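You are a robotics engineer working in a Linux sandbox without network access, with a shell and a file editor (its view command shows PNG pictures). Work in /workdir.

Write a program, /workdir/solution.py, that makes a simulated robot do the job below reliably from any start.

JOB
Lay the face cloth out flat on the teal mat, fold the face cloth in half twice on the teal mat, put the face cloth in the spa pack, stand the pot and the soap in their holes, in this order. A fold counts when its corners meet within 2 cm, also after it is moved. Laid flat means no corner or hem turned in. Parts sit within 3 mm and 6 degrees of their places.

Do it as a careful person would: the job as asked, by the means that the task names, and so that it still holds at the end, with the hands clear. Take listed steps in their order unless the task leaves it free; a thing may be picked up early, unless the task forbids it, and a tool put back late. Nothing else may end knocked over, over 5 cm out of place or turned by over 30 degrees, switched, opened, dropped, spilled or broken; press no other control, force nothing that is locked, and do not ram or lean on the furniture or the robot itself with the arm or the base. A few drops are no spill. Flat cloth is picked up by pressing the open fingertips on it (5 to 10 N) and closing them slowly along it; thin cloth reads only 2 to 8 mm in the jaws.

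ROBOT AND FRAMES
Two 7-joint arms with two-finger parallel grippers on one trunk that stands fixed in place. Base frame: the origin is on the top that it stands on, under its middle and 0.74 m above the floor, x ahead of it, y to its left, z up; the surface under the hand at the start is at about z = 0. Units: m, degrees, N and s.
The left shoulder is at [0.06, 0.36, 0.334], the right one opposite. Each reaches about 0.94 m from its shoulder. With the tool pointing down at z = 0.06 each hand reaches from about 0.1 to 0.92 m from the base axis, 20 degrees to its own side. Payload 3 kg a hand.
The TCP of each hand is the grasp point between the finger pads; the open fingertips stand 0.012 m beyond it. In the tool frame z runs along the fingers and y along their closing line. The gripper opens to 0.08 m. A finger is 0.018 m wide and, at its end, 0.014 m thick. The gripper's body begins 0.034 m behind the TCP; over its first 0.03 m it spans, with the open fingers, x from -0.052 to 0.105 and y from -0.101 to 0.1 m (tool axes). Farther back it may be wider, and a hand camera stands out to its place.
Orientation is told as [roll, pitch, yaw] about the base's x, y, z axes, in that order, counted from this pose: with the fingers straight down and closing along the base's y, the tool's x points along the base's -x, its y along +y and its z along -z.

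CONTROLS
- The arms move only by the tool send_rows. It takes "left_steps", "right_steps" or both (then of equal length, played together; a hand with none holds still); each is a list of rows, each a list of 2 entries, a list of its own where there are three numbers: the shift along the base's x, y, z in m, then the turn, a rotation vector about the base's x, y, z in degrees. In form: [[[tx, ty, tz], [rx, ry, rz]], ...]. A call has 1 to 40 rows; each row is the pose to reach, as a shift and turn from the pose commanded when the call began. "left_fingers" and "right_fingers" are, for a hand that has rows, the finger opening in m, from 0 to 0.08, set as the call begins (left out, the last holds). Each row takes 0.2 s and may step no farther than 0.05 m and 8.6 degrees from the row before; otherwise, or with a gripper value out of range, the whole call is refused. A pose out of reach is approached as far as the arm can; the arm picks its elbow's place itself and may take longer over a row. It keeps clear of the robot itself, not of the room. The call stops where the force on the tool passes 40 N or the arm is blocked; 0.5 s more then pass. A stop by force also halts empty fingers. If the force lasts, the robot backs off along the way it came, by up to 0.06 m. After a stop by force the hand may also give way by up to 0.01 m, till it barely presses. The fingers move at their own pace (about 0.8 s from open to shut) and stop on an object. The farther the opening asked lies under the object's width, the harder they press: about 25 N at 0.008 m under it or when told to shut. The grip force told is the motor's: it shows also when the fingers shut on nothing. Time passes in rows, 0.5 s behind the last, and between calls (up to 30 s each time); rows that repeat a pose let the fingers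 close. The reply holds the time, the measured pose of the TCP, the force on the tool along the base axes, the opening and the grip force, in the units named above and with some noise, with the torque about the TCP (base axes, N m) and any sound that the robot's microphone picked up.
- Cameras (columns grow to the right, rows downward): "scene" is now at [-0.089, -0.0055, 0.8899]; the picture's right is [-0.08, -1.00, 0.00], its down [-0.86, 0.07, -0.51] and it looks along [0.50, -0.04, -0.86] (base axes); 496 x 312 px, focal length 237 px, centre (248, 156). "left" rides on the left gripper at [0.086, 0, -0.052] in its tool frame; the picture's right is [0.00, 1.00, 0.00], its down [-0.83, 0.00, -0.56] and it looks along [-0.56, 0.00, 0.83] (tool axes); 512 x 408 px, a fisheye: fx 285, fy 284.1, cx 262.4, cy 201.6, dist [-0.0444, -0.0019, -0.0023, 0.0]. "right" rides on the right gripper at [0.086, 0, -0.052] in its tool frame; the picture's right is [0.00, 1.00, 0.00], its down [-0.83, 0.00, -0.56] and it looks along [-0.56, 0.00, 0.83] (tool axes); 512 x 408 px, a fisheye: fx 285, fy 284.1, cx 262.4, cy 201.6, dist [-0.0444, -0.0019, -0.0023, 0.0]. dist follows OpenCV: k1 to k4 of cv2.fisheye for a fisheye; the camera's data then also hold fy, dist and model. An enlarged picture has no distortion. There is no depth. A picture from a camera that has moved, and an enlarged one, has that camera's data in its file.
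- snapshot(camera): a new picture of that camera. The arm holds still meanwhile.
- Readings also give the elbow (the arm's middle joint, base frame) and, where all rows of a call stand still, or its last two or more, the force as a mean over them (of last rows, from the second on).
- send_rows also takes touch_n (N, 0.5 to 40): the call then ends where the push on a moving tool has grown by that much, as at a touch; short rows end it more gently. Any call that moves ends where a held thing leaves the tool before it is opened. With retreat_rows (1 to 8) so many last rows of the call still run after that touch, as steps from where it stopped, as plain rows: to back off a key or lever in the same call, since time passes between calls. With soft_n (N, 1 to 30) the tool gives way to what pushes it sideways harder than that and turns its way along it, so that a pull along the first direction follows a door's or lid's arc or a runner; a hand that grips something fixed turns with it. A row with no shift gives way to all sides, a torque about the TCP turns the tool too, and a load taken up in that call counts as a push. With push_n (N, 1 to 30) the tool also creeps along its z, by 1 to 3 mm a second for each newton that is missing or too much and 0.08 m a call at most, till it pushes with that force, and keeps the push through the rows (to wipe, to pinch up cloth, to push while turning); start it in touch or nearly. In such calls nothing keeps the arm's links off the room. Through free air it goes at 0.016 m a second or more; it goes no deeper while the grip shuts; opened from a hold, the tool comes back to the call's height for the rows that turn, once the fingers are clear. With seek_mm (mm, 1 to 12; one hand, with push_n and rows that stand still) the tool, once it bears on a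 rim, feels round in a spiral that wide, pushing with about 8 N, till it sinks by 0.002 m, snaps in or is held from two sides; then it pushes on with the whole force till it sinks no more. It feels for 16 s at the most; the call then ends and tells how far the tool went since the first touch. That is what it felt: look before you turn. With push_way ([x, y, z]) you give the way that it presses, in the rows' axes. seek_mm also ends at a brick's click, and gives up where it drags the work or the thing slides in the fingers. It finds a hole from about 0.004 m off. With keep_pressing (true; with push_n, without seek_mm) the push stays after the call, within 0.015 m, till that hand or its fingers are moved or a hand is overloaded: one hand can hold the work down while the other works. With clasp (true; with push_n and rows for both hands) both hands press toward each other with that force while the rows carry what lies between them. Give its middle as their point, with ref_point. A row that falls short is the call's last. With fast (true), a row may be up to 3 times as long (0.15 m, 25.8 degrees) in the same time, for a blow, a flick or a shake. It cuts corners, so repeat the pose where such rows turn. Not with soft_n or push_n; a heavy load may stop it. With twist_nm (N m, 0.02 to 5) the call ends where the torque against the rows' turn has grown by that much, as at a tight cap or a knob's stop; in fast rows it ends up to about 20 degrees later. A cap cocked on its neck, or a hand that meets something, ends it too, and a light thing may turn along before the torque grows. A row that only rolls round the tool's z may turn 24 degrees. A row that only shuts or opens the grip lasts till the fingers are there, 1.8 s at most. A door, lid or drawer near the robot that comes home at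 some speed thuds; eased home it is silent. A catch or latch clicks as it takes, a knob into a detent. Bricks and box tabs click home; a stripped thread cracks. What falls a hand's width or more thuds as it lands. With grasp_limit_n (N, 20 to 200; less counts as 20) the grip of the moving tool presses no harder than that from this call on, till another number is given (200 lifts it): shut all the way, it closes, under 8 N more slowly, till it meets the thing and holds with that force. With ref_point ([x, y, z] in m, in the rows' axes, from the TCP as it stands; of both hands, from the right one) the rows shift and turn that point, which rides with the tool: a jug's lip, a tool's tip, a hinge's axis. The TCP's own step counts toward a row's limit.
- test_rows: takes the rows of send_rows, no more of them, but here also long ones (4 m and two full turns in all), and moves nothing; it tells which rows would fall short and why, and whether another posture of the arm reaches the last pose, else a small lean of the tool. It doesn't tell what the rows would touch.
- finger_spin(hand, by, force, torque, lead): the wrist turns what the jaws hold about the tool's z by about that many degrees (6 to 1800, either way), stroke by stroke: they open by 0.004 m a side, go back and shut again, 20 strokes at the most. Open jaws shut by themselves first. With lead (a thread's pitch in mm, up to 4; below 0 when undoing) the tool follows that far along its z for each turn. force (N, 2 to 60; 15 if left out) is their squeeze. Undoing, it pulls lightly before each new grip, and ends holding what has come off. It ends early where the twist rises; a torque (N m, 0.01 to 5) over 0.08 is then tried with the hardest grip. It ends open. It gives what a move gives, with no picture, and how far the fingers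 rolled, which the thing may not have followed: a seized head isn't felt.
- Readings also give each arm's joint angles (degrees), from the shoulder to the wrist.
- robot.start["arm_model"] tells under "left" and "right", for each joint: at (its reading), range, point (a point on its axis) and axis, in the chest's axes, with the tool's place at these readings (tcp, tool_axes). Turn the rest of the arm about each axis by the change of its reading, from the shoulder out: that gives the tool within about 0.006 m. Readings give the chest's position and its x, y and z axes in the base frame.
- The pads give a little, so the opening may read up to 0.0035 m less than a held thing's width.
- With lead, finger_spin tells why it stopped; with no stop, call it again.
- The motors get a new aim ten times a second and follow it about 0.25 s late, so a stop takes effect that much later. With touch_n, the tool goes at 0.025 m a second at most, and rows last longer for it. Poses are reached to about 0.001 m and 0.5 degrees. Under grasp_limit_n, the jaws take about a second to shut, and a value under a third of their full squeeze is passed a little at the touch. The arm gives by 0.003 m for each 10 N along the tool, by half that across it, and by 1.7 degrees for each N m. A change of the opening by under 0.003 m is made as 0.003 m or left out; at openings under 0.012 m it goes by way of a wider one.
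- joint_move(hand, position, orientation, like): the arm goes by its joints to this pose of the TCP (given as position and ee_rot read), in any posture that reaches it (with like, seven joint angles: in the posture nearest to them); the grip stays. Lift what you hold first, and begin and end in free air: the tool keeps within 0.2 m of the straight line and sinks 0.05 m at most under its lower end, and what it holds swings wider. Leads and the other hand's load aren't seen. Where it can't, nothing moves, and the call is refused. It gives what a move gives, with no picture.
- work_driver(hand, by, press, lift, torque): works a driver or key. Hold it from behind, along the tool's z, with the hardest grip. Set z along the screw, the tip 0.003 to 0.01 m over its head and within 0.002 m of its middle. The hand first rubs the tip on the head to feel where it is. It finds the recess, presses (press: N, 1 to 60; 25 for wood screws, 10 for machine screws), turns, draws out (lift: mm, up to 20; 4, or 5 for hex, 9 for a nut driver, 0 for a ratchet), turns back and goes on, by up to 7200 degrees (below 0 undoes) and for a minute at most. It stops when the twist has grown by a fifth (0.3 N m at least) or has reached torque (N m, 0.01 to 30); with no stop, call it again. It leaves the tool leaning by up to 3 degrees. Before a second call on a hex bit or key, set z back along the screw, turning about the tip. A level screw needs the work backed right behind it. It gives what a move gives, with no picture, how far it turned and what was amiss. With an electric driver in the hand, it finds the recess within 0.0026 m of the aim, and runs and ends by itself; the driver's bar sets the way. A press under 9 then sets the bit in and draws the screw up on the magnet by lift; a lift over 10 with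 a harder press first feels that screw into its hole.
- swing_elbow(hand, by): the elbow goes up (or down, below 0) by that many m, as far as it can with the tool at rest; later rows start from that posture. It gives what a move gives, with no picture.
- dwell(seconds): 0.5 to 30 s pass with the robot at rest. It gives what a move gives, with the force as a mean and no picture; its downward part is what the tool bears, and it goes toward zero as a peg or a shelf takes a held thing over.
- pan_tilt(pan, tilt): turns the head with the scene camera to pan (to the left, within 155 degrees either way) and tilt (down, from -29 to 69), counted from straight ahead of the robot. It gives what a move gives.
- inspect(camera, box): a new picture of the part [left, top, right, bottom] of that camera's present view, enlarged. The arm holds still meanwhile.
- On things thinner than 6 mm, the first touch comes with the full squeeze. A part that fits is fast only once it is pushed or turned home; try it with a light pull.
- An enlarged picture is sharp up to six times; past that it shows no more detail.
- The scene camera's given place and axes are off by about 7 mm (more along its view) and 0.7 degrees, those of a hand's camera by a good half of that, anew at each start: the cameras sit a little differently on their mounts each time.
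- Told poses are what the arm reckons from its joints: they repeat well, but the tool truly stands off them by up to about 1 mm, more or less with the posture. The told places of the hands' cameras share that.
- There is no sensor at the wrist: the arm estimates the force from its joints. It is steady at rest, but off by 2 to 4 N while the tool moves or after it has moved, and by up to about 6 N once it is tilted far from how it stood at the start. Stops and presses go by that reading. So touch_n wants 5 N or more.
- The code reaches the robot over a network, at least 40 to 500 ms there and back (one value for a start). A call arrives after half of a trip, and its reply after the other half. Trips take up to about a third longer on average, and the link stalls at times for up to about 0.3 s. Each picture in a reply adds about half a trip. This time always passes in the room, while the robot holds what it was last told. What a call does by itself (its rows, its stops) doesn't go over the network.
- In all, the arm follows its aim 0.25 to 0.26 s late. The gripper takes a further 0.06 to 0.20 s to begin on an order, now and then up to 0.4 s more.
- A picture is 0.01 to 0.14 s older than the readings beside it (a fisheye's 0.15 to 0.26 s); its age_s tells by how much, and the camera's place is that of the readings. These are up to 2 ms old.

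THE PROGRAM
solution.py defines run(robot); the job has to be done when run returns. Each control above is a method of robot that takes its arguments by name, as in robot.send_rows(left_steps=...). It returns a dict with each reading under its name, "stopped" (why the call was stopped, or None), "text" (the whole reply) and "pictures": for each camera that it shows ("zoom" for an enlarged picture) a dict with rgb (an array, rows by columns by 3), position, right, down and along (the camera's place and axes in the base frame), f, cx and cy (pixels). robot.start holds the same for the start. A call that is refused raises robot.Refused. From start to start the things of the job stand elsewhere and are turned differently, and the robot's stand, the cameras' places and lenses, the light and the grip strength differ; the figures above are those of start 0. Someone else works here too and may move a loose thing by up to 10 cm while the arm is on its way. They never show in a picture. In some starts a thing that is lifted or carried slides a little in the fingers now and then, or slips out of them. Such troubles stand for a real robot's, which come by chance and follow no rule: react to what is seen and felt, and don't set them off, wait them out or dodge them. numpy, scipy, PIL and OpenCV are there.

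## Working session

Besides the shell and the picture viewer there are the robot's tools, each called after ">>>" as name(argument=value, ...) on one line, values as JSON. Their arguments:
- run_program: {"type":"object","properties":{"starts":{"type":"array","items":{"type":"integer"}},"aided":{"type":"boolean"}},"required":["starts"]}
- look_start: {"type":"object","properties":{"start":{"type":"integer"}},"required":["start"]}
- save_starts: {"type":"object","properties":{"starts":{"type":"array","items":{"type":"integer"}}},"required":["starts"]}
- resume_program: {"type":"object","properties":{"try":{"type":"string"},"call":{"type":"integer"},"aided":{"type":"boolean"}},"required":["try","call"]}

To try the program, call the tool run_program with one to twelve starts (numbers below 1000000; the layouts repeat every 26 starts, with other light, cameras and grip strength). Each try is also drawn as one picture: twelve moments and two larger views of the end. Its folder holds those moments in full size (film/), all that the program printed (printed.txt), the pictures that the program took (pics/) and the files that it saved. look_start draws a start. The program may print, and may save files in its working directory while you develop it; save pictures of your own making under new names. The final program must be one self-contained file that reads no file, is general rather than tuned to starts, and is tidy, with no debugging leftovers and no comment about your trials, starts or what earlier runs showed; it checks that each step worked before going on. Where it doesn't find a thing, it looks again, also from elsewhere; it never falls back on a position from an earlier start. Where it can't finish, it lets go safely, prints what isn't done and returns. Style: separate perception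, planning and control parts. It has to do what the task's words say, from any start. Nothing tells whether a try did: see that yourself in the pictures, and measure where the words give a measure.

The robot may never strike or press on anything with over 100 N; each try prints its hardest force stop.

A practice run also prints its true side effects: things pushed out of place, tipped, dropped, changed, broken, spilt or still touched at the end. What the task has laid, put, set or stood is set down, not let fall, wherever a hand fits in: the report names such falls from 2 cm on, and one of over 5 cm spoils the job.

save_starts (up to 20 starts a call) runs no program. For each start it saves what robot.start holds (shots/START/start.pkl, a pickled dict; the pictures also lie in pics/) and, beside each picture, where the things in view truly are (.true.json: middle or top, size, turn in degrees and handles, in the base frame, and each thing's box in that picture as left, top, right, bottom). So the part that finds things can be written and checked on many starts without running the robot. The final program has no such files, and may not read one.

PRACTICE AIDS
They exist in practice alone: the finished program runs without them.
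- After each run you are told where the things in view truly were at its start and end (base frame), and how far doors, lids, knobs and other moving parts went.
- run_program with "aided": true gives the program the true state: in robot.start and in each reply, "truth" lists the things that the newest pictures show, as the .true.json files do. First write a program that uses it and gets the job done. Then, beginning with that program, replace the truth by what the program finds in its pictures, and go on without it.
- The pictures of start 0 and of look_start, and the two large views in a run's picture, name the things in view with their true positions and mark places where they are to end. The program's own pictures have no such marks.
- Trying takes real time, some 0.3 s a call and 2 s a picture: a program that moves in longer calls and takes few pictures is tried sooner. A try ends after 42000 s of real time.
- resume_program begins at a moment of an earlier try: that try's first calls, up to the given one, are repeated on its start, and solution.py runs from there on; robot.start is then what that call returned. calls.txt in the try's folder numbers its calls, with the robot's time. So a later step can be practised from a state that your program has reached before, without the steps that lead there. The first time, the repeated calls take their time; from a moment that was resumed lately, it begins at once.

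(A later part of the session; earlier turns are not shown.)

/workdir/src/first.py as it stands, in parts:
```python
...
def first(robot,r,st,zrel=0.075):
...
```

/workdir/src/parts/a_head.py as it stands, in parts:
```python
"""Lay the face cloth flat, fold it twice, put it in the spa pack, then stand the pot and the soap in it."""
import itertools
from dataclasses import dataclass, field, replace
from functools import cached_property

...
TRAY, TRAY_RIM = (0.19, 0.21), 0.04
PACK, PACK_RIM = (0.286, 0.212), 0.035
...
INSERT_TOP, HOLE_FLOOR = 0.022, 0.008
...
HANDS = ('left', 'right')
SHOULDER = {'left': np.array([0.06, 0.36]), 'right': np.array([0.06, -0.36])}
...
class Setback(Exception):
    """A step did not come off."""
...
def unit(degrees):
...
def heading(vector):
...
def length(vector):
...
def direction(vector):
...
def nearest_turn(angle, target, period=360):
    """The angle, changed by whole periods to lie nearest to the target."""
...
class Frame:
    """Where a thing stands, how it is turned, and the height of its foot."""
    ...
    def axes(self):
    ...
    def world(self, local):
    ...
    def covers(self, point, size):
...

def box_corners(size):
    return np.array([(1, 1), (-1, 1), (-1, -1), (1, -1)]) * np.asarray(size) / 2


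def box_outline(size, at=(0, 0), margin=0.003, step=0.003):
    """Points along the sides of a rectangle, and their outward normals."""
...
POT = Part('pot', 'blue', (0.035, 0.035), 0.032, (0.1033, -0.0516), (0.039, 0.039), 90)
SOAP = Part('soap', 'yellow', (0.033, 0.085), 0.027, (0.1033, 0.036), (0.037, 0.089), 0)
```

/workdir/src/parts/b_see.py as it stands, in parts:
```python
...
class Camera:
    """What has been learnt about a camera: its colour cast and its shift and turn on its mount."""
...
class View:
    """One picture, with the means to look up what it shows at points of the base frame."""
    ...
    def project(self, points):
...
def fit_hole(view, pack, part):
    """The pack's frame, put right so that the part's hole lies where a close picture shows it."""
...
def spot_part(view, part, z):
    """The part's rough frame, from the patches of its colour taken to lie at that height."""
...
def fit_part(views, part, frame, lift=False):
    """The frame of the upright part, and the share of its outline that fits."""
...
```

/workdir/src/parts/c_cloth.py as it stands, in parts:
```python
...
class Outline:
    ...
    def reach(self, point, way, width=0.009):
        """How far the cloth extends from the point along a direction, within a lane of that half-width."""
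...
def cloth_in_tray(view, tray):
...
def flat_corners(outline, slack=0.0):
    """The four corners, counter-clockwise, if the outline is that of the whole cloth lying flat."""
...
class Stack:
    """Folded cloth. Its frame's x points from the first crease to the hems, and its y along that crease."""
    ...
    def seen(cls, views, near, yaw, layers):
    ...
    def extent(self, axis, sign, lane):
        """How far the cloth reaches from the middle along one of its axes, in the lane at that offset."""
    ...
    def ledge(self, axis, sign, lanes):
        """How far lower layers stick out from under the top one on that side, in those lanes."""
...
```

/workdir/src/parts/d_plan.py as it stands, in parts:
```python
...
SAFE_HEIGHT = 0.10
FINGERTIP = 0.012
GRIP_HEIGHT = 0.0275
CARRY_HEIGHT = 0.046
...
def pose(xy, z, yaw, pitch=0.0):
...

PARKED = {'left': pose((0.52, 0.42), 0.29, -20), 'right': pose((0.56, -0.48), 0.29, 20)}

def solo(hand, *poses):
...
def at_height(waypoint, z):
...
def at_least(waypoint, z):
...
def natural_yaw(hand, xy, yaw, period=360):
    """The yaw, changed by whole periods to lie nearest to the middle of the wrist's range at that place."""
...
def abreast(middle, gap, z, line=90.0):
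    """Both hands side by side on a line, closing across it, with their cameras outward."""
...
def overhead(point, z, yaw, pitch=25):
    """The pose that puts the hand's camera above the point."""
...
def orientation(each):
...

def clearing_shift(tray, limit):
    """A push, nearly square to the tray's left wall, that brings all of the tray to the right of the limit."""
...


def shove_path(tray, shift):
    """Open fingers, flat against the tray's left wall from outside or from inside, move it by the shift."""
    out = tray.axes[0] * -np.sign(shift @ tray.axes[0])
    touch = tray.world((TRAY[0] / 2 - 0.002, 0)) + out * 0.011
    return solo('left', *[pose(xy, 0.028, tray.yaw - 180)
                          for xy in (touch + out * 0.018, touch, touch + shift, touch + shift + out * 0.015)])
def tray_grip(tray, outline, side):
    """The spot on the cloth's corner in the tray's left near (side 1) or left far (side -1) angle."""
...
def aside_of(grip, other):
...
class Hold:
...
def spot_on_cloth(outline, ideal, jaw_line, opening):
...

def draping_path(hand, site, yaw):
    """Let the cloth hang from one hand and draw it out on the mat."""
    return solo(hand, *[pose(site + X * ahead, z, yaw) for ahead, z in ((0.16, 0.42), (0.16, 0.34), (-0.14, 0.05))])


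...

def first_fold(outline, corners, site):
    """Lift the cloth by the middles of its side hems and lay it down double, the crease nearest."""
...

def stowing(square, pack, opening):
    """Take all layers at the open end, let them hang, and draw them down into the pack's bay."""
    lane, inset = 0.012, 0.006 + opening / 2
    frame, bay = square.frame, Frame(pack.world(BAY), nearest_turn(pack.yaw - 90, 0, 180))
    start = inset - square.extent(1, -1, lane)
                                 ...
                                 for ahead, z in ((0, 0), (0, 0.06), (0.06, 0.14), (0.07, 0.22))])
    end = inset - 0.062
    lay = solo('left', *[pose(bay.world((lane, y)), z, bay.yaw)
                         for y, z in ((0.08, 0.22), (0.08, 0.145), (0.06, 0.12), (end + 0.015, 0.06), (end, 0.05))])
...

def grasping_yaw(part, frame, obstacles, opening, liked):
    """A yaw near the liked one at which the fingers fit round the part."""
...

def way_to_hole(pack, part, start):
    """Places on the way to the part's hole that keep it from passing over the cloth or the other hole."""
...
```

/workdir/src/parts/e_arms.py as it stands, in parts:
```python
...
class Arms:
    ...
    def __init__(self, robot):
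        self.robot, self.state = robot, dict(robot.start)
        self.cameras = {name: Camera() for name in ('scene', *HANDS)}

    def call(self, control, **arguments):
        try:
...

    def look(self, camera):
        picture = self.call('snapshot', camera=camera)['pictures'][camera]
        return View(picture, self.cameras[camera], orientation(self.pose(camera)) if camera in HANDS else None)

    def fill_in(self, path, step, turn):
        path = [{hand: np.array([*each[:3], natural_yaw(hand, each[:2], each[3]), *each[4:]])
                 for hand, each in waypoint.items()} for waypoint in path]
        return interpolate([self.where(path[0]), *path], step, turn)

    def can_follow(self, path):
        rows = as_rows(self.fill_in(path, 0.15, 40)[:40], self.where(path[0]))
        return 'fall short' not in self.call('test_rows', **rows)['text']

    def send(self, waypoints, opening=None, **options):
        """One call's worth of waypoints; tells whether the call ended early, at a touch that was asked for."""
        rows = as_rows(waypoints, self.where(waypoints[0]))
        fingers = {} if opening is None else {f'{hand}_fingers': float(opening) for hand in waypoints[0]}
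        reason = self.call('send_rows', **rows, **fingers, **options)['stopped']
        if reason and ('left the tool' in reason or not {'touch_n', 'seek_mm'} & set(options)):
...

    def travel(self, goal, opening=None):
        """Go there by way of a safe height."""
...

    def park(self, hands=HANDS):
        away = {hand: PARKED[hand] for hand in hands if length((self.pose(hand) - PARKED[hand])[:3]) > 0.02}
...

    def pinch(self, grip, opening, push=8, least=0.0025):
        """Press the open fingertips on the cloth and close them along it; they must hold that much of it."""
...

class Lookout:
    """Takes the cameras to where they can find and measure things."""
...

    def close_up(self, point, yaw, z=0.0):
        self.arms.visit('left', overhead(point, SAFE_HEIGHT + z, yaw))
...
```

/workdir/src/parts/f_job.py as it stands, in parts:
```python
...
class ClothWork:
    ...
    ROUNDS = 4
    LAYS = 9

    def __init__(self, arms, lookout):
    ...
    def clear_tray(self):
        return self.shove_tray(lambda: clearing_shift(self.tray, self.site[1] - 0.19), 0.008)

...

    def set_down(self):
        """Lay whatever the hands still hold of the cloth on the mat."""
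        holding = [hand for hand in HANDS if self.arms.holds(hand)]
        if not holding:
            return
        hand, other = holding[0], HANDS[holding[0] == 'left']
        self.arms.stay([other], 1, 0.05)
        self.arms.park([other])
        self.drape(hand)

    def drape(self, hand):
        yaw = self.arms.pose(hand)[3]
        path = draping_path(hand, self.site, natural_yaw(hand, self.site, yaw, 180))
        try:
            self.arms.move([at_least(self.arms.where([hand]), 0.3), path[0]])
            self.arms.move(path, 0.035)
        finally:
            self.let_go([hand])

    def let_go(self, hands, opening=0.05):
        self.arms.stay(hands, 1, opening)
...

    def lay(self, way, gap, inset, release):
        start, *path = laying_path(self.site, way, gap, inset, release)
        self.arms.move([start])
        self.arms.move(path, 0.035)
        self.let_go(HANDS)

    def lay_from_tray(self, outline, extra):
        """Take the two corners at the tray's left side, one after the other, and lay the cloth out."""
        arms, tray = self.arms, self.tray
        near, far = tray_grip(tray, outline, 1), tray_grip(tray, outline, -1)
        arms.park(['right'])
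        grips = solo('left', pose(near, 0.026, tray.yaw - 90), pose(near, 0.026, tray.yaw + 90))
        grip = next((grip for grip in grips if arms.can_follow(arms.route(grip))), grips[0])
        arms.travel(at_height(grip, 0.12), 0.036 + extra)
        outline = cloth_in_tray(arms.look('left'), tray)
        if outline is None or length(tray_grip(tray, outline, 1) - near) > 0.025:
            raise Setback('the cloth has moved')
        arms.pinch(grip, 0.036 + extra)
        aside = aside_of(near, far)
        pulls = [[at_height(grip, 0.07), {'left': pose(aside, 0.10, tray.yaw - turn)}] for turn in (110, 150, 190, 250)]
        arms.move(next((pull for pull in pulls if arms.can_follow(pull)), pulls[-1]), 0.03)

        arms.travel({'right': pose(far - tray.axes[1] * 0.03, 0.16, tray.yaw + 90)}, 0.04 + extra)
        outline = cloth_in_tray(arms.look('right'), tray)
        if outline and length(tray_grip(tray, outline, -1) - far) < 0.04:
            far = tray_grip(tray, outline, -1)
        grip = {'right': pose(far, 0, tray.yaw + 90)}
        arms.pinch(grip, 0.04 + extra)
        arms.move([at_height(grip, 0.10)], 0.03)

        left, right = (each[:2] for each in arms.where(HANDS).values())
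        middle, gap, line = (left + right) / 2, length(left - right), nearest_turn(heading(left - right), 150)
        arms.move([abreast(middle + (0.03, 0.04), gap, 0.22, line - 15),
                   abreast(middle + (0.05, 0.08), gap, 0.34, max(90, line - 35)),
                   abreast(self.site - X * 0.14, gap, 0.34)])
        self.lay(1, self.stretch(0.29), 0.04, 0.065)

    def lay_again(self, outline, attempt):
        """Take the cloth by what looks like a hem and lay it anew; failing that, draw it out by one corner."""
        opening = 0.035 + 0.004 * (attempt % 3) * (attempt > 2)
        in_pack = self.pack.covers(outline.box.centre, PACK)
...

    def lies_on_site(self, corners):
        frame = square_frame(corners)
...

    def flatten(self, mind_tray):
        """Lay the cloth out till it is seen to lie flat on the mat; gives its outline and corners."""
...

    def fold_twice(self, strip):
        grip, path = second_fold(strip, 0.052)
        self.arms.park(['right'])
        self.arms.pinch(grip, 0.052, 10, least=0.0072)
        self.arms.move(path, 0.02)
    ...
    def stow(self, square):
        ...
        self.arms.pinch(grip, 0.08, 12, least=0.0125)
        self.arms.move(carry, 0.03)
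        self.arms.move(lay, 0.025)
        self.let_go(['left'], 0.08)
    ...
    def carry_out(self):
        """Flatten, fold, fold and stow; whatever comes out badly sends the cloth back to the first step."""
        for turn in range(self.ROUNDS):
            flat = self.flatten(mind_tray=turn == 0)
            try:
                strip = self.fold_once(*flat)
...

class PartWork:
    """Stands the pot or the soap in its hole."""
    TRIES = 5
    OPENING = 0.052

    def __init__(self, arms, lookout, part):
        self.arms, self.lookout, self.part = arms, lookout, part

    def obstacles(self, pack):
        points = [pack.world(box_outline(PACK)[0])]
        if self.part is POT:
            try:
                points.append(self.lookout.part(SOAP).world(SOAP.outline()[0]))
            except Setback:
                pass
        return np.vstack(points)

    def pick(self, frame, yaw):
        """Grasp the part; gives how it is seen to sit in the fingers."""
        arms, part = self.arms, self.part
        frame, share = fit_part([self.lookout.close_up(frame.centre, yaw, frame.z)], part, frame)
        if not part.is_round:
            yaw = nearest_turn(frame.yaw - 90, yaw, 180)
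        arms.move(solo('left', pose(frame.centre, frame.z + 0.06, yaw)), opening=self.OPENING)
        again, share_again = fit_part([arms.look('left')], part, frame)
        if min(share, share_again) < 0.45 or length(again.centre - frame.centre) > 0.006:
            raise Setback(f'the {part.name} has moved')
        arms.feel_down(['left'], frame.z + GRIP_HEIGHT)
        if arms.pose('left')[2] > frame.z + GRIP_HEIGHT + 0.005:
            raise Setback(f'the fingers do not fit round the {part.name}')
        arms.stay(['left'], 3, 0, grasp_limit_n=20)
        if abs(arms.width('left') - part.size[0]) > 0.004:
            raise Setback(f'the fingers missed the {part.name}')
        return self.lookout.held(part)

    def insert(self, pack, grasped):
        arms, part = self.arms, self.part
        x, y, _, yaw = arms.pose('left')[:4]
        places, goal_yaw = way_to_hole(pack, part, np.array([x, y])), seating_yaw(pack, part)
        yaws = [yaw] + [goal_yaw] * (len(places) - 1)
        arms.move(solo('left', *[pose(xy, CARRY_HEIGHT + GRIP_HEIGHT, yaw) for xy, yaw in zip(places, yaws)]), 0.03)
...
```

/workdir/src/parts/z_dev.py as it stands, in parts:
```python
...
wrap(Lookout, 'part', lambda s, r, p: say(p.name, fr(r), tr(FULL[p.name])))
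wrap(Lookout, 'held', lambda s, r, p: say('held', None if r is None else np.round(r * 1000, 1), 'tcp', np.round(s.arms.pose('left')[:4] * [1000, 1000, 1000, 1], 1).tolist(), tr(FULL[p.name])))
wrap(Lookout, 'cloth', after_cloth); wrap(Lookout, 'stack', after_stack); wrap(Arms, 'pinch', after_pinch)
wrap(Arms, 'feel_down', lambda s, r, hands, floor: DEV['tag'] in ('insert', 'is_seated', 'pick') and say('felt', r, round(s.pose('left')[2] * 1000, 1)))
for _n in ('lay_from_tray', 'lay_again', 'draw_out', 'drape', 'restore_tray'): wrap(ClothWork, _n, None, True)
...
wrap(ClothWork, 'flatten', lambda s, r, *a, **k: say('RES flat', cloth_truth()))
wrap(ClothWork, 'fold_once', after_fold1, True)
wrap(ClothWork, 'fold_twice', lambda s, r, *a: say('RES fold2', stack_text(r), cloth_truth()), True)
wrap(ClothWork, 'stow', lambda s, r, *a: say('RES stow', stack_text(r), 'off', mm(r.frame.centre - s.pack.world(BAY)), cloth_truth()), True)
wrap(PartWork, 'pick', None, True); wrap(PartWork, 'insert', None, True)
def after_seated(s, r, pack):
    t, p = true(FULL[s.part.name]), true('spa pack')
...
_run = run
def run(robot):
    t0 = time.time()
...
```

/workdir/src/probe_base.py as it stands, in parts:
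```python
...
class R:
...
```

```bash
cd /workdir; cp -r src/parts src/parts21; python3 - <<'E'
import re
def edit(f,*pairs):
    s=open(f).read()
    for a,b in pairs:
        assert s.count(a)==1,(f,a[:60],s.count(a))
        s=s.replace(a,b)
    open(f,'w').write(s)
def between(f,a,b):
    s=open(f).read(); i=s.index(a); return s[i:s.index(b,i)] if b else s[i:]

edit('src/parts/a_head.py',("import itertools\n","import itertools\nfrom contextlib import suppress\n"),
("""def box_corners(size):""","""def clearance(point, obstacles):
    return float(np.linalg.norm(obstacles - point, axis=1).min())


def box_corners(size):"""))

P='src/parts/d_plan.py'
edit(P,("pose((0.52, 0.42), 0.29, -20)","pose((0.44, 0.62), 0.29, 0)"),
(between(P,"def clearing_shift","def shove_path"),'''def clearing_shift(tray, site):
    """A push, nearly square to the tray's left wall, that leaves the cloth room round the site."""
    way = unit(np.clip(-73, tray.yaw - 198, tray.yaw - 162))
    rim = tray.world(box_outline(TRAY)[0]) - site + X * 0.02
    pushes = np.arange(0, 0.2, 0.002)
    return way * next((push for push in pushes if (np.abs(rim + way * push) > (0.21, 0.192)).any(1).all()), 0.2)


'''),
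("""    touch = tray.world((TRAY[0] / 2 - 0.002, 0)) + out * 0.011
""","""    touch, shift = tray.world((TRAY[0] / 2 - 0.002, 0)) + out * 0.011, shift - out * 0.004
"""),
('''def draping_path(hand, site, yaw):
    """Let the cloth hang from one hand and draw it out on the mat."""
    return solo(hand, *[pose(site + X * ahead, z, yaw) for ahead, z in ((0.16, 0.42), (0.16, 0.34), (-0.14, 0.05))])
''','''def loose_spots(outline, opening, jitter):
    """Spots at which one hand may take the cloth, far corners first."""
    middle = outline.box.centre
    for tip in sorted((corner.point for corner in outline.corners), key=lambda point: -point[0] - jitter()):
        inward = direction(middle - tip)
        yield spot_on_cloth(outline, tip + inward * (0.015 + opening / 2), inward, opening), inward
    for inward in (X, Y):
        yield spot_on_cloth(outline, middle, inward, opening), inward


def draping_path(hand, start, site):
    """Let the cloth hang from one hand and draw it out on the mat."""
    yaw = natural_yaw(hand, site, start[3], 180)
    halfway = (start[:2] + site) / 2
    return solo(hand, pose(start[:2], max(start[2], 0.12), start[3]), pose(halfway, 0.42, yaw),
                *[pose(site + X * ahead, z, yaw) for ahead, z in ((0.15, 0.45), (0.15, 0.34), (-0.13, 0.05))])
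'''),
(between(P,"def first_fold","def stowing"),'''def first_fold(outline, corners, site, bias=0.001):
    """Lift the cloth by the middles of its side hems and lay it down double, the crease nearest."""
    frame = square_frame(corners)
    local = frame.local(corners)
    grips = []
    for side in (1, -1):
        middle = frame.world(local[local[:, 1] * side > 0].mean(0) + (bias, -side * 0.018))
        out = frame.axes[1] * side
        grips.append(middle - out * max(0.012 - outline.reach(middle, out), 0))
    grip = Hold(*grips, X, True).waypoint
    gap, crease = length(grips[0] - grips[1]), site - X * 0.06
    lift = [at_height(grip, 0.10), at_height(grip, 0.17), abreast(crease + X * 0.19, gap, 0.175)]
    return grip, lift, [abreast(crease + X * ahead, gap, z) for ahead, z in ((0.16, 0.15), (0.03, 0.041), (0, 0.026))]


def second_fold(strip, opening, back=0.06, over=0.001, short=0.022):
    """Take both layers at the strip's left end and turn them over onto its right end."""
    lane = strip.extent(0, 1, 0.12) - back
    top_hem = strip.extent(1, 1, lane) - strip.ledge(1, 1, lane + np.linspace(-0.012, 0.012, 9))
    inset = over + opening / 2
    start = strip.frame.world((lane, top_hem - inset))
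    end = strip.frame.world((lane + 0.006, -strip.extent(1, -1, lane) + inset + opening / 2 + short))
    arc = ((0, 0), (0.03, 0.04), (0.25, 0.09), (0.5, 0.11), (0.75, 0.095), (0.95, 0.06), (1, 0.045))
    grip, *path = solo('left', *[pose(start + (end - start) * share, z, strip.frame.yaw) for share, z in arc])
    return grip, path


'''),
("""def stowing(square, pack, opening):""","""def stowing(square, pack, opening, lane=0.012, over=0.006):"""),
("""    lane, inset = 0.012, 0.006 + opening / 2
""","""    inset = over + opening / 2
"""),
("""    end = inset - 0.062
""","""    end = inset - 0.054
"""),
(between(P,"def grasping_yaw","def way_to_hole"),'''def grasping_yaws(hand, part, frame, obstacles, opening, liked):
    """The two yaws at which the fingers fit best round the part, the one that points outward first."""
    def merit(yaw):
        tips = frame.centre + np.outer((1, -1), unit(yaw + 90)) * (opening / 2 + 0.007)
        return min(*(clearance(tip, obstacles) for tip in tips), 0.024) - abs(yaw - liked) * 1e-5

    yaw = max(liked + np.arange(-90, 90, 10), key=merit) if part.is_round else frame.yaw - 90
    yaw = nearest_turn(yaw, heading(frame.centre - SHOULDER[hand]), 180)
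    return yaw, yaw + 180


def grasping_path(hand, frame, yaw):
    """The close look from above, the last look on the way down, and the grasp."""
    return solo(hand, overhead(frame.centre, frame.z + SAFE_HEIGHT, yaw), pose(frame.centre, frame.z + 0.06, yaw),
                pose(frame.centre, frame.z + GRIP_HEIGHT, yaw))


def carrying_path(hand, places, first_yaw, yaw):
    yaws = [first_yaw] + [yaw] * (len(places) - 1)
    return solo(hand, *[pose(xy, CARRY_HEIGHT + GRIP_HEIGHT, yaw) for xy, yaw in zip(places, yaws)])


'''))

E_='src/parts/e_arms.py'
edit(E_,
("""        self.cameras = {name: Camera() for name in ('scene', *HANDS)}
""","""        self.cameras = {name: Camera() for name in ('scene', *HANDS)}
        self.at_rest = True
"""),
(between(E_,"    def look(self, camera):","    def fill_in"),'''    def look(self, camera):
        """A picture, taken once the arms have come to rest."""
        if not self.at_rest:
            self.call('dwell', seconds=0.5)
            self.at_rest = True
        picture = self.call('snapshot', camera=camera)['pictures'][camera]
        return View(picture, self.cameras[camera], orientation(self.pose(camera)) if camera in HANDS else None)

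    def enlarge(self, hand, view, points):
        """A sharper picture of the part of the hand's present view that shows the points."""
        pixels = np.clip(view.project(points), 0, np.array(view.rgb.shape[1::-1]) - 1).astype(int)
        box = [*pixels.min(0).tolist(), *pixels.max(0).tolist()]
        return View(self.call('inspect', camera=hand, box=box)['pictures']['zoom'], view.camera, view.wrist)

'''),
("""        reason = self.call('send_rows',""","""        self.at_rest = False
        reason = self.call('send_rows',"""),
(between(E_,"    def travel(self","    def park("),'''    def carry(self, path, step=0.04):
        """Follow the path with something in every hand that moves."""
        self.move(path, step)
        if not all(map(self.holds, path[0])):
            raise Setback('the fingers lost their hold')

    def unwind(self, hand):
        """Park the hand with the arm in a posture like its first one."""
        with suppress(Setback):
            self.move([at_least(self.where([hand]), 0.2)])
        x, y, z, yaw, pitch, roll = PARKED[hand].tolist()
        self.at_rest = False
        self.call('joint_move', hand=hand, position=[x, y, z], orientation=[roll, pitch, yaw],
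                  like=list(self.robot.start[f'{hand}_joint angles']))

    def travel(self, goal, opening=None):
        """Go there by way of a safe height; an arm that gets stuck sets out again from a better posture."""
        try:
            self.move(self.route(goal), 0.045, opening)
        except Setback:
            for hand in goal:
                self.unwind(hand)
            self.move(self.route(goal), 0.045, opening)

'''),
(between(E_,"    def pinch(self","class Lookout"),'''    def gather(self, hands, push):
        """Press the open fingertips on the cloth below and close them along it."""
        self.feel_down(hands, FINGERTIP + 0.003)
        for _ in range(4):
            before = self.where(hands)
            self.stay(hands, 3, push_n=push)
            if all(before[hand][2] - self.pose(hand)[2] < 0.004 for hand in hands):
                break
        if any(self.pose(hand)[2] > FINGERTIP + 0.027 for hand in hands):
            raise Setback('something hard is under the fingers')
        self.stay(hands, 1, 0, push_n=push)
        stalled = [hand for hand in hands if self.state[f'{hand}_grip_force'] < 12]
        if stalled:
            self.rise(stalled, 0.002)
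            self.stay(stalled, 2, 0)

    def pinch(self, grip, opening, push=8, least=0.0025, inward=None):
        """Pinch up that much cloth. Given a point to move towards, a hand that misses tries again, wider."""
        self.travel(at_height(grip, 0.065), opening)
        hands = list(grip)
        for retries in range(0 if inward is None else 2, -1, -1):
            self.gather(hands, push)
            hands = [hand for hand in hands if self.width(hand) < least]
            if not hands:
                return
            self.stay(hands, 1, opening)
            self.rise(hands, 0.025)
            if retries:
                opening += 0.012
                self.move([{hand: each + (*direction(inward - each[:2]) * 0.011, 0, 0, 0, 0)
                            for hand, each in self.where(hands).items()}], opening=opening)
        self.stay(list(grip), 1, opening)
        raise Setback('the fingers caught too little of the cloth')


'''),
(between(E_,"    def close_up(",None),'''    def close_up(self, point, yaw):
        self.arms.visit('left', overhead(point, SAFE_HEIGHT, yaw))
        return self.arms.look('left')

    def hole(self, pack, part):
        """The pack's frame as it best tells the part's hole."""
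        view = self.close_up(pack.world(part.hole), seating_yaw(pack, part))
        return fit_hole(view, pack, part) or pack

    def part(self, part):
        """Where the part stands, from two views that also tell the height of its foot."""
        def spot(view, _=None):
            return spot_part(view, part, part.height)

        def look(point, aside=-0.06):
            hand = 'left' if length(point - SHOULDER['left']) > 0.24 else 'right'
            yaw = heading(point - SHOULDER[hand])
            self.arms.visit(hand, overhead(point + unit(yaw + 90) * aside, 0.15, yaw))
            return self.arms.look(hand)

        def measure(guess):
            guess, view = self.home_in(guess, look, spot)
            if guess is None:
                return None
            views = [view, look(guess.centre, 0.06)]
            starts = [spot_part(view, part, z + part.height) for z in (0, HOLE_FLOOR, INSERT_TOP)]
            fits = [fit_part(views, part, start or guess, lift=True) for start in starts]
            frame, share = max(fits, key=lambda fit: fit[1])
            return frame if share > 0.45 else None

        return self.locate(part.name, spot, measure)

    def held(self, hand, part):
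        """Where the part sits in the hand, from the grasp point, along and across the jaws."""
        x, y, z, yaw = self.arms.pose(hand)[:4]
        jaws = Frame(np.array([x, y]), yaw)
        frame, share = fit_part([self.arms.look(hand)], part, Frame(jaws.centre, yaw + 90, z - GRIP_HEIGHT), True)
        return jaws.local(frame.centre) if share > 0.5 else None
'''))

F='src/parts/f_job.py'
edit(F,
("""    LAYS = 9
""","""    LAYS = 12
"""),
("clearing_shift(self.tray, self.site[1] - 0.19), 0.008)","clearing_shift(self.tray, self.site), 0.011)"),
(between(F,"    def set_down(self):\n        \"\"\"Lay whatever","    def let_go(self, hands"),'''    def set_down(self):
        """Lay whatever the hands still hold of the cloth on the mat."""
        holding = [hand for hand in HANDS if self.arms.holds(hand)]
        if holding:
            hand, other = holding[0], HANDS[holding[0] == 'left']
            with suppress(Setback):
                self.arms.stay([other], 1, 0.05)
                self.arms.park([other])
            with suppress(Setback):
                self.drape(hand)

    def drape(self, hand):
        *lift, lay = draping_path(hand, self.arms.pose(hand), self.site)
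        try:
            self.arms.carry(lift)
            self.arms.move([lay], 0.035)
        finally:
            self.let_go([hand])

'''),
(between(F,"    def lay(self, way","    def lies_on_site"),'''    def lay(self, way, gap, inset, release):
        start, *path = laying_path(self.site, way, gap, inset, release)
        self.arms.carry([start])
        self.arms.move(path, 0.035)
        self.let_go(HANDS)

    def first_in_reach(self, paths):
        return next((path for path in paths if self.arms.can_follow(path)), None)

    def take_near_corner(self, near, far, opening):
        """The left hand takes the cloth's corner in the tray's near left angle, if it can reach it."""
        arms, tray = self.arms, self.tray
        arms.park(['right'])
        route = self.first_in_reach(arms.route({'left': pose(near, 0.02, tray.yaw + turn, pitch)})
                                    for turn, pitch in ((-90, 0), (90, 0), (-90, 20), (90, -15)))
        if route is None:
            arms.park(['left'])
            return
        arms.travel(at_height(route[-1], 0.12), opening)
        outline = cloth_in_tray(arms.look('left'), tray)
        if outline is None or length(tray_grip(tray, outline, 1) - near) > 0.025:
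            raise Setback('the cloth has moved')
        arms.pinch(route[-1], opening, inward=tray.centre)
        pulls = [[at_height(route[-1], 0.07), {'left': pose(aside_of(near, far), 0.10, tray.yaw - turn)}]
                 for turn in (110, 150, 190, 250)]
        arms.carry(self.first_in_reach(pulls) or pulls[0], 0.03)

    def take_far_corner(self, far, opening):
        arms, tray = self.arms, self.tray
        arms.travel({'right': pose(far - tray.axes[1] * 0.03, 0.16, tray.yaw + 90)}, opening)
        outline = cloth_in_tray(arms.look('right'), tray)
        if outline and length(tray_grip(tray, outline, -1) - far) < 0.04:
            far = tray_grip(tray, outline, -1)
        arms.pinch({'right': pose(far, 0, tray.yaw + 90)}, opening, inward=tray.centre)
        arms.carry([at_height(arms.where(['right']), 0.10)], 0.03)

    def lay_from_tray(self):
        """Take the two corners at the tray's left side, one after the other, and lay the cloth out."""
        outline = self.clear_tray()
        if outline is None:
            raise Setback('the cloth is not in the tray')
        near, far = tray_grip(self.tray, outline, 1), tray_grip(self.tray, outline, -1)
        self.take_near_corner(near, far, 0.036)
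        self.take_far_corner(far, 0.04)
        if not self.arms.holds('left'):
            self.set_down()
            return
        left, right = (each[:2] for each in self.arms.where(HANDS).values())
        middle, gap, line = (left + right) / 2, length(left - right), nearest_turn(heading(left - right), 150)
        self.arms.carry([abreast(middle + (0.03, 0.04), gap, 0.22, line - 15),
                         abreast(middle + (0.05, 0.08), gap, 0.34, max(90, line - 35)),
                         abreast(self.site - X * 0.14, gap, 0.34)])
        self.lay(1, self.stretch(0.29), 0.04, 0.065)

    def has_room(self, spot):
        walls = np.vstack([self.tray.world(box_outline(TRAY)[0]), self.pack.world(box_outline(PACK)[0])])
        return clearance(spot, walls) > 0.036

    def lay_again(self, outline, attempt):
        """Take the cloth by what looks like a hem and lay it anew; failing that, draw it out by one corner."""
        arms, opening = self.arms, 0.036
        options = holds(outline, opening, self.last_held, lambda: self.chance.uniform(0, 0.3 * attempt))
        options = (hold for hold in options if self.has_room(hold.left) and self.has_room(hold.right))
        for hold in itertools.islice(options, 4 if outline.size[0] > 0.2 else 0):
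            if arms.can_follow(arms.route(at_height(hold.waypoint, 0.02)) + lifting_path(hold, self.site)):
                self.last_held = [hold.left, hold.right]
                arms.pinch(hold.waypoint, opening, inward=outline.box.centre)
                hold = replace(hold, left=arms.pose('left')[:2], right=arms.pose('right')[:2])
                arms.carry(lifting_path(hold, self.site))
                gap = length(hold.left - hold.right) if hold.is_hem else self.stretch(0.31)
                self.lay(hold.laying_way, gap, 0.003 + opening / 2, 0.05)
                return
        self.draw_out(outline, opening)

    def draw_out(self, outline, opening):
        for spot, inward in loose_spots(outline, opening, lambda: self.chance.uniform(0, 0.15)):
            hand = 'left' if spot[1] > self.site[1] - 0.12 else 'right'
            grip = {hand: pose(spot, 0.02, natural_yaw(hand, spot, heading(inward) - 90, 180))}
            if self.has_room(spot):
                self.arms.make_way_for([hand])
                if self.arms.can_follow(self.arms.route(grip)):
                    self.arms.pinch(grip, opening, inward=outline.box.centre)
                    self.drape(hand)
                    return
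        raise Setback('the cloth lies out of reach')

'''),
(between(F,"    def flatten(self","    def fold_twice"),'''    def flatten(self, outline):
        """Lay the cloth out till it is seen to lie flat on the mat; gives its outline and corners."""
        for attempt in itertools.count():
            corners = outline and flat_corners(outline, 0.004 * (attempt > 3))
            if corners is not None and self.lies_on_site(corners):
                return outline, corners
            if attempt == self.LAYS:
                raise Setback('the cloth does not lie flat')
            try:
                if outline is None or self.tray.covers(outline.box.centre, TRAY):
                    self.lay_from_tray()
                else:
                    self.lay_again(outline, attempt)
            except Setback:
                self.set_down()
            outline = self.lookout.cloth(self.site)[0]

    def fold_once(self, outline, corners):
        grip, lift, lay = first_fold(outline, corners, self.site)
        self.arms.pinch(grip, 0.04)
        self.arms.carry(lift, 0.03)
        self.arms.move(lay, 0.025)
        self.let_go(HANDS)
        return self.see_strip()

    def see_strip(self):
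        outline, views = self.lookout.cloth(self.site)
        return Stack.seen(views, outline.box.centre, 0, 2)

'''),
("least=0.0072","least=0.0077"),
("""        self.arms.move(carry, 0.03)
""","""        self.arms.carry(carry, 0.03)
"""),
("""        for turn in range(self.ROUNDS):
            flat = self.flatten(mind_tray=turn == 0)
""","""        for turn in range(self.ROUNDS):
            flat = self.flatten(self.lookout.cloth(self.site)[0] if turn else None)
"""),
(between(F,"class PartWork","def run("),'''class PartWork:
    """Stands the pot or the soap in its hole."""
    TRIES = 6

    def __init__(self, arms, lookout, part):
        self.arms, self.lookout, self.part = arms, lookout, part
        self.pack = None

    def obstacles(self):
        points = [self.pack.world(box_outline(PACK)[0])]
        if self.part is POT:
            with suppress(Setback):
                points.append(self.lookout.part(SOAP).world(SOAP.outline()[0]))
        return np.vstack(points)

    def choose_grasp(self, frame, obstacles, opening):
        liked = seating_yaw(self.pack, self.part)
        for hand in HANDS:
            self.arms.make_way_for([hand])
            for yaw in grasping_yaws(hand, self.part, frame, obstacles, opening, liked):
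                first, *rest = grasping_path(hand, frame, yaw)
                if self.arms.can_follow(self.arms.route(first) + rest):
                    return hand, yaw
        raise Setback(f'the {self.part.name} is out of reach')

    def pick(self, hand, frame, yaw, opening):
        """Grasp the part; gives how it is seen to sit in the fingers."""
        arms, part = self.arms, self.part
        arms.travel(grasping_path(hand, frame, yaw)[0])
        frame, share = fit_part([arms.look(hand)], part, frame)
        if not part.is_round:
            yaw = nearest_turn(frame.yaw - 90, yaw, 180)
        arms.move(grasping_path(hand, frame, yaw)[1:2], opening=opening)
        again, share_again = fit_part([arms.look(hand)], part, frame)
        if min(share, share_again) < 0.45 or length(again.centre - frame.centre) > 0.006:
            raise Setback(f'the {part.name} has moved')
        arms.feel_down([hand], frame.z + GRIP_HEIGHT)
        if arms.pose(hand)[2] > frame.z + GRIP_HEIGHT + 0.005:
            raise Setback(f'the fingers do not fit round the {part.name}')
        arms.stay([hand], 3, 0, grasp_limit_n=20)
        if abs(arms.width(hand) - part.size[0]) > 0.004:
            self.let_go(hand)
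            raise Setback(f'the fingers missed the {part.name}')
        return self.lookout.held(hand, part)

    def sink(self):
        """Lower the part till it bears on something; gives how far it then stands above the hole's floor."""
        seated = HOLE_FLOOR + GRIP_HEIGHT
        self.arms.feel_down(['left'], seated - 0.002)
        return self.arms.pose('left')[2] - seated

    def rub_in(self):
        """Press the part down and move it to and fro along the jaws, so that an end on the rim slips off."""
        here = self.arms.pose('left')
        self.arms.send(solo('left', *[here + (*unit(here[3]) * shift, 0, 0, 0, 0)
                                      for shift in (0, 0.002, 0.004, 0.002, -0.001, -0.004, -0.002, 0)]), push_n=6)

    def insert(self, grasped):
        arms, part = self.arms, self.part
        here, yaw = arms.pose('left'), seating_yaw(self.pack, part)
        places = way_to_hole(self.pack, part, here[:2])
        arms.carry(carrying_path('left', places, here[3], yaw), 0.03)
        held = self.lookout.held('left', part)
        slide = 0.0 if held is None or grasped is None else held[0] - grasped[0]
        goal = places[-1] - unit(yaw) * slide * (abs(slide) > 0.0025)
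        arms.move(solo('left', pose(goal, 0.06, yaw)), 0.01)
        proud = self.sink()
        if proud > 0.009:
            arms.stay(['left'], 3, push_n=8, seek_mm=5)
            proud = self.sink()
        if proud > 0.003:
            self.rub_in()
            proud = self.sink()
        if proud > 0.009:
            raise Setback(f'the {part.name} does not go into its hole')
        self.let_go('left')

    def let_go(self, hand):
        self.arms.stay([hand], 3, min(self.arms.width(hand) + 0.008, 0.08))
        self.arms.rise([hand], 0.04)
        self.lookout.last_seen[self.part.name] = Frame(self.arms.pose(hand)[:2])

    def set_on_mat(self, hand):
        """Set the held part down where the left hand takes it with ease."""
        here, handy = self.arms.pose(hand), self.lookout.mat.world((-0.08, 0.08))
        places = [here[:2], handy]
        if self.pack.covers(here[:2], PACK):
            places[1:] = way_to_hole(self.pack, self.part, handy)[-2::-1]
        try:
            self.arms.carry(carrying_path(hand, places, here[3], heading(handy - SHOULDER[hand])), 0.03)
        finally:
            self.arms.feel_down([hand], GRIP_HEIGHT - 0.005)
            self.let_go(hand)

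    def is_seated(self):
        """Whether the part is seen at its hole and its top is felt to be as low as it belongs."""
        arms, part, pack = self.arms, self.part, self.pack
        hole, yaw = pack.world(part.hole), seating_yaw(pack, part)
        frame, share = fit_part([self.lookout.close_up(hole, yaw)], part, Frame(hole, pack.yaw, HOLE_FLOOR))
        if share < 0.4 or length(frame.centre - hole) > 0.008:
            return False
        top = HOLE_FLOOR + part.height + FINGERTIP
        arms.move(solo('left', pose(hole, top + 0.025, yaw)), opening=0)
        touched = arms.feel_down(['left'], top - 0.004)
        felt = arms.pose('left')[2]
        arms.rise(['left'], 0.04)
        return touched and felt < top + 0.003

    def attempt(self):
        """One go at bringing the part home; tells whether it sits in its hole afterwards."""
        part = self.part
        self.pack = self.lookout.pack()
        obstacles, frame = self.obstacles(), self.lookout.part(part)
        at_hole = length(frame.centre - self.pack.world(part.hole)) < 0.008
        if at_hole and self.is_seated():
            return True
        if not at_hole:
            self.pack = self.lookout.hole(self.pack, part)
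        in_pack = self.pack.covers(frame.centre, PACK)
        frame = replace(frame, z=max(frame.z, HOLE_FLOOR) if in_pack else 0.0)
        opening = part.size[0] + (0.01 if in_pack else 0.018)
        hand, yaw = self.choose_grasp(frame, obstacles, opening)
        grasped = self.pick(hand, frame, yaw, opening)
        if hand == 'right' or at_hole:
            self.set_on_mat(hand)
            return False
        self.insert(grasped)
        return self.is_seated()

    def carry_out(self):
        trouble = Setback(f'the {self.part.name} does not sit in its hole')
        for _ in range(self.TRIES):
            try:
                if self.attempt():
                    return
            except Setback as setback:
                trouble = setback
                for hand in filter(self.arms.holds, HANDS):
                    with suppress(Setback):
                        self.set_on_mat(hand)
        raise trouble


'''))

Z='src/parts/z_dev.py'
edit(Z,("lambda s, r, p: say('held',","lambda s, r, h, p: say('held',"),("s.arms.pose('left')[:4] * [1000","s.arms.pose(h)[:4] * [1000"),
("def after_seated(s, r, pack):","def after_seated(s, r):"),
("wrap(ClothWork, 'fold_once', after_fold1, True)","wrap(ClothWork, 'fold_once', None, True); wrap(ClothWork, 'see_strip', after_fold1)"),
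("wrap(PartWork, 'pick', None, True);","wrap(PartWork, 'set_on_mat', None, True); wrap(PartWork, 'rub_in', lambda s, r: say('rubbed')); wrap(Arms, 'unwind', None, True); wrap(PartWork, 'pick', None, True);"),
("round(s.pose('left')[2] * 1000, 1)))","round(s.pose(hands[0])[2] * 1000, 1), 'torque', s.state[hands[0] + '_torque']))\nwrap(Arms, 'gather', lambda s, r, hands, p: say('gather', *['%s %s w%.1f g%.0f' % (h[0], mm(s.pose(h)[:3]), s.width(h) * 1000, s.state[h + '_grip_force']) for h in hands]))\nwrap(Arms, 'carry', lambda s, r, path, *a: say('carried', *['%s w%.1f g%.0f' % (h[0], s.width(h) * 1000, s.state[h + '_grip_force']) for h in path[0]]))"))
E
python3 -c "
import pickle; s=pickle.load(open('/workdir/shots/1/start.pkl','rb')); print(list(s.keys()))"
```

```text
['stopped', 'text', 't', 'left_position', 'left_ee_rot', 'left_contact_force', 'left_torque', 'left_width', 'left_grip_force', 'left_joint angles', 'left_elbow', 'right_position', 'right_ee_rot', 'right_contact_force', 'right_torque', 'right_width', 'right_grip_force', 'right_joint angles', 'right_elbow', 'chest position', 'chest axes', 'head pan, tilt', 'pictures', 'arm_model']
```

```bash
cd /workdir; ls; ls src src/parts tools; wc -l src/parts/*; cat tools/build.sh
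```

```text
__pycache__
pics
runs
shots
solution.py
src
start0
tools
view
src:
common.py
first.py
p1.py
p10.py
p11.py
p2.py
p3.py
p4.py
p5.py
p6.py
p7.py
p8.py
p9.py
parts
parts21
probe_base.py
x21.py

src/parts:
a_head.py
b_see.py
c_cloth.py
d_plan.py
e_arms.py
f_job.py
z_dev.py

tools:
build.sh
dry.py
geo.py
last.sh
looks.py
mont.py
off.py
oldset.py
plans.py
res.sh
  145 src/parts/a_head.py
  316 src/parts/b_see.py
  145 src/parts/c_cloth.py
  267 src/parts/d_plan.py
  310 src/parts/e_arms.py
  399 src/parts/f_job.py
   98 src/parts/z_dev.py
 1680 total
#!/bin/bash
# build.sh [extra files]: solution.py = parts a..y + extras
cd /workdir; cat src/parts/[a-y]_*.py "$@" > solution.py; python3 -m py_compile solution.py && wc -l solution.py
```

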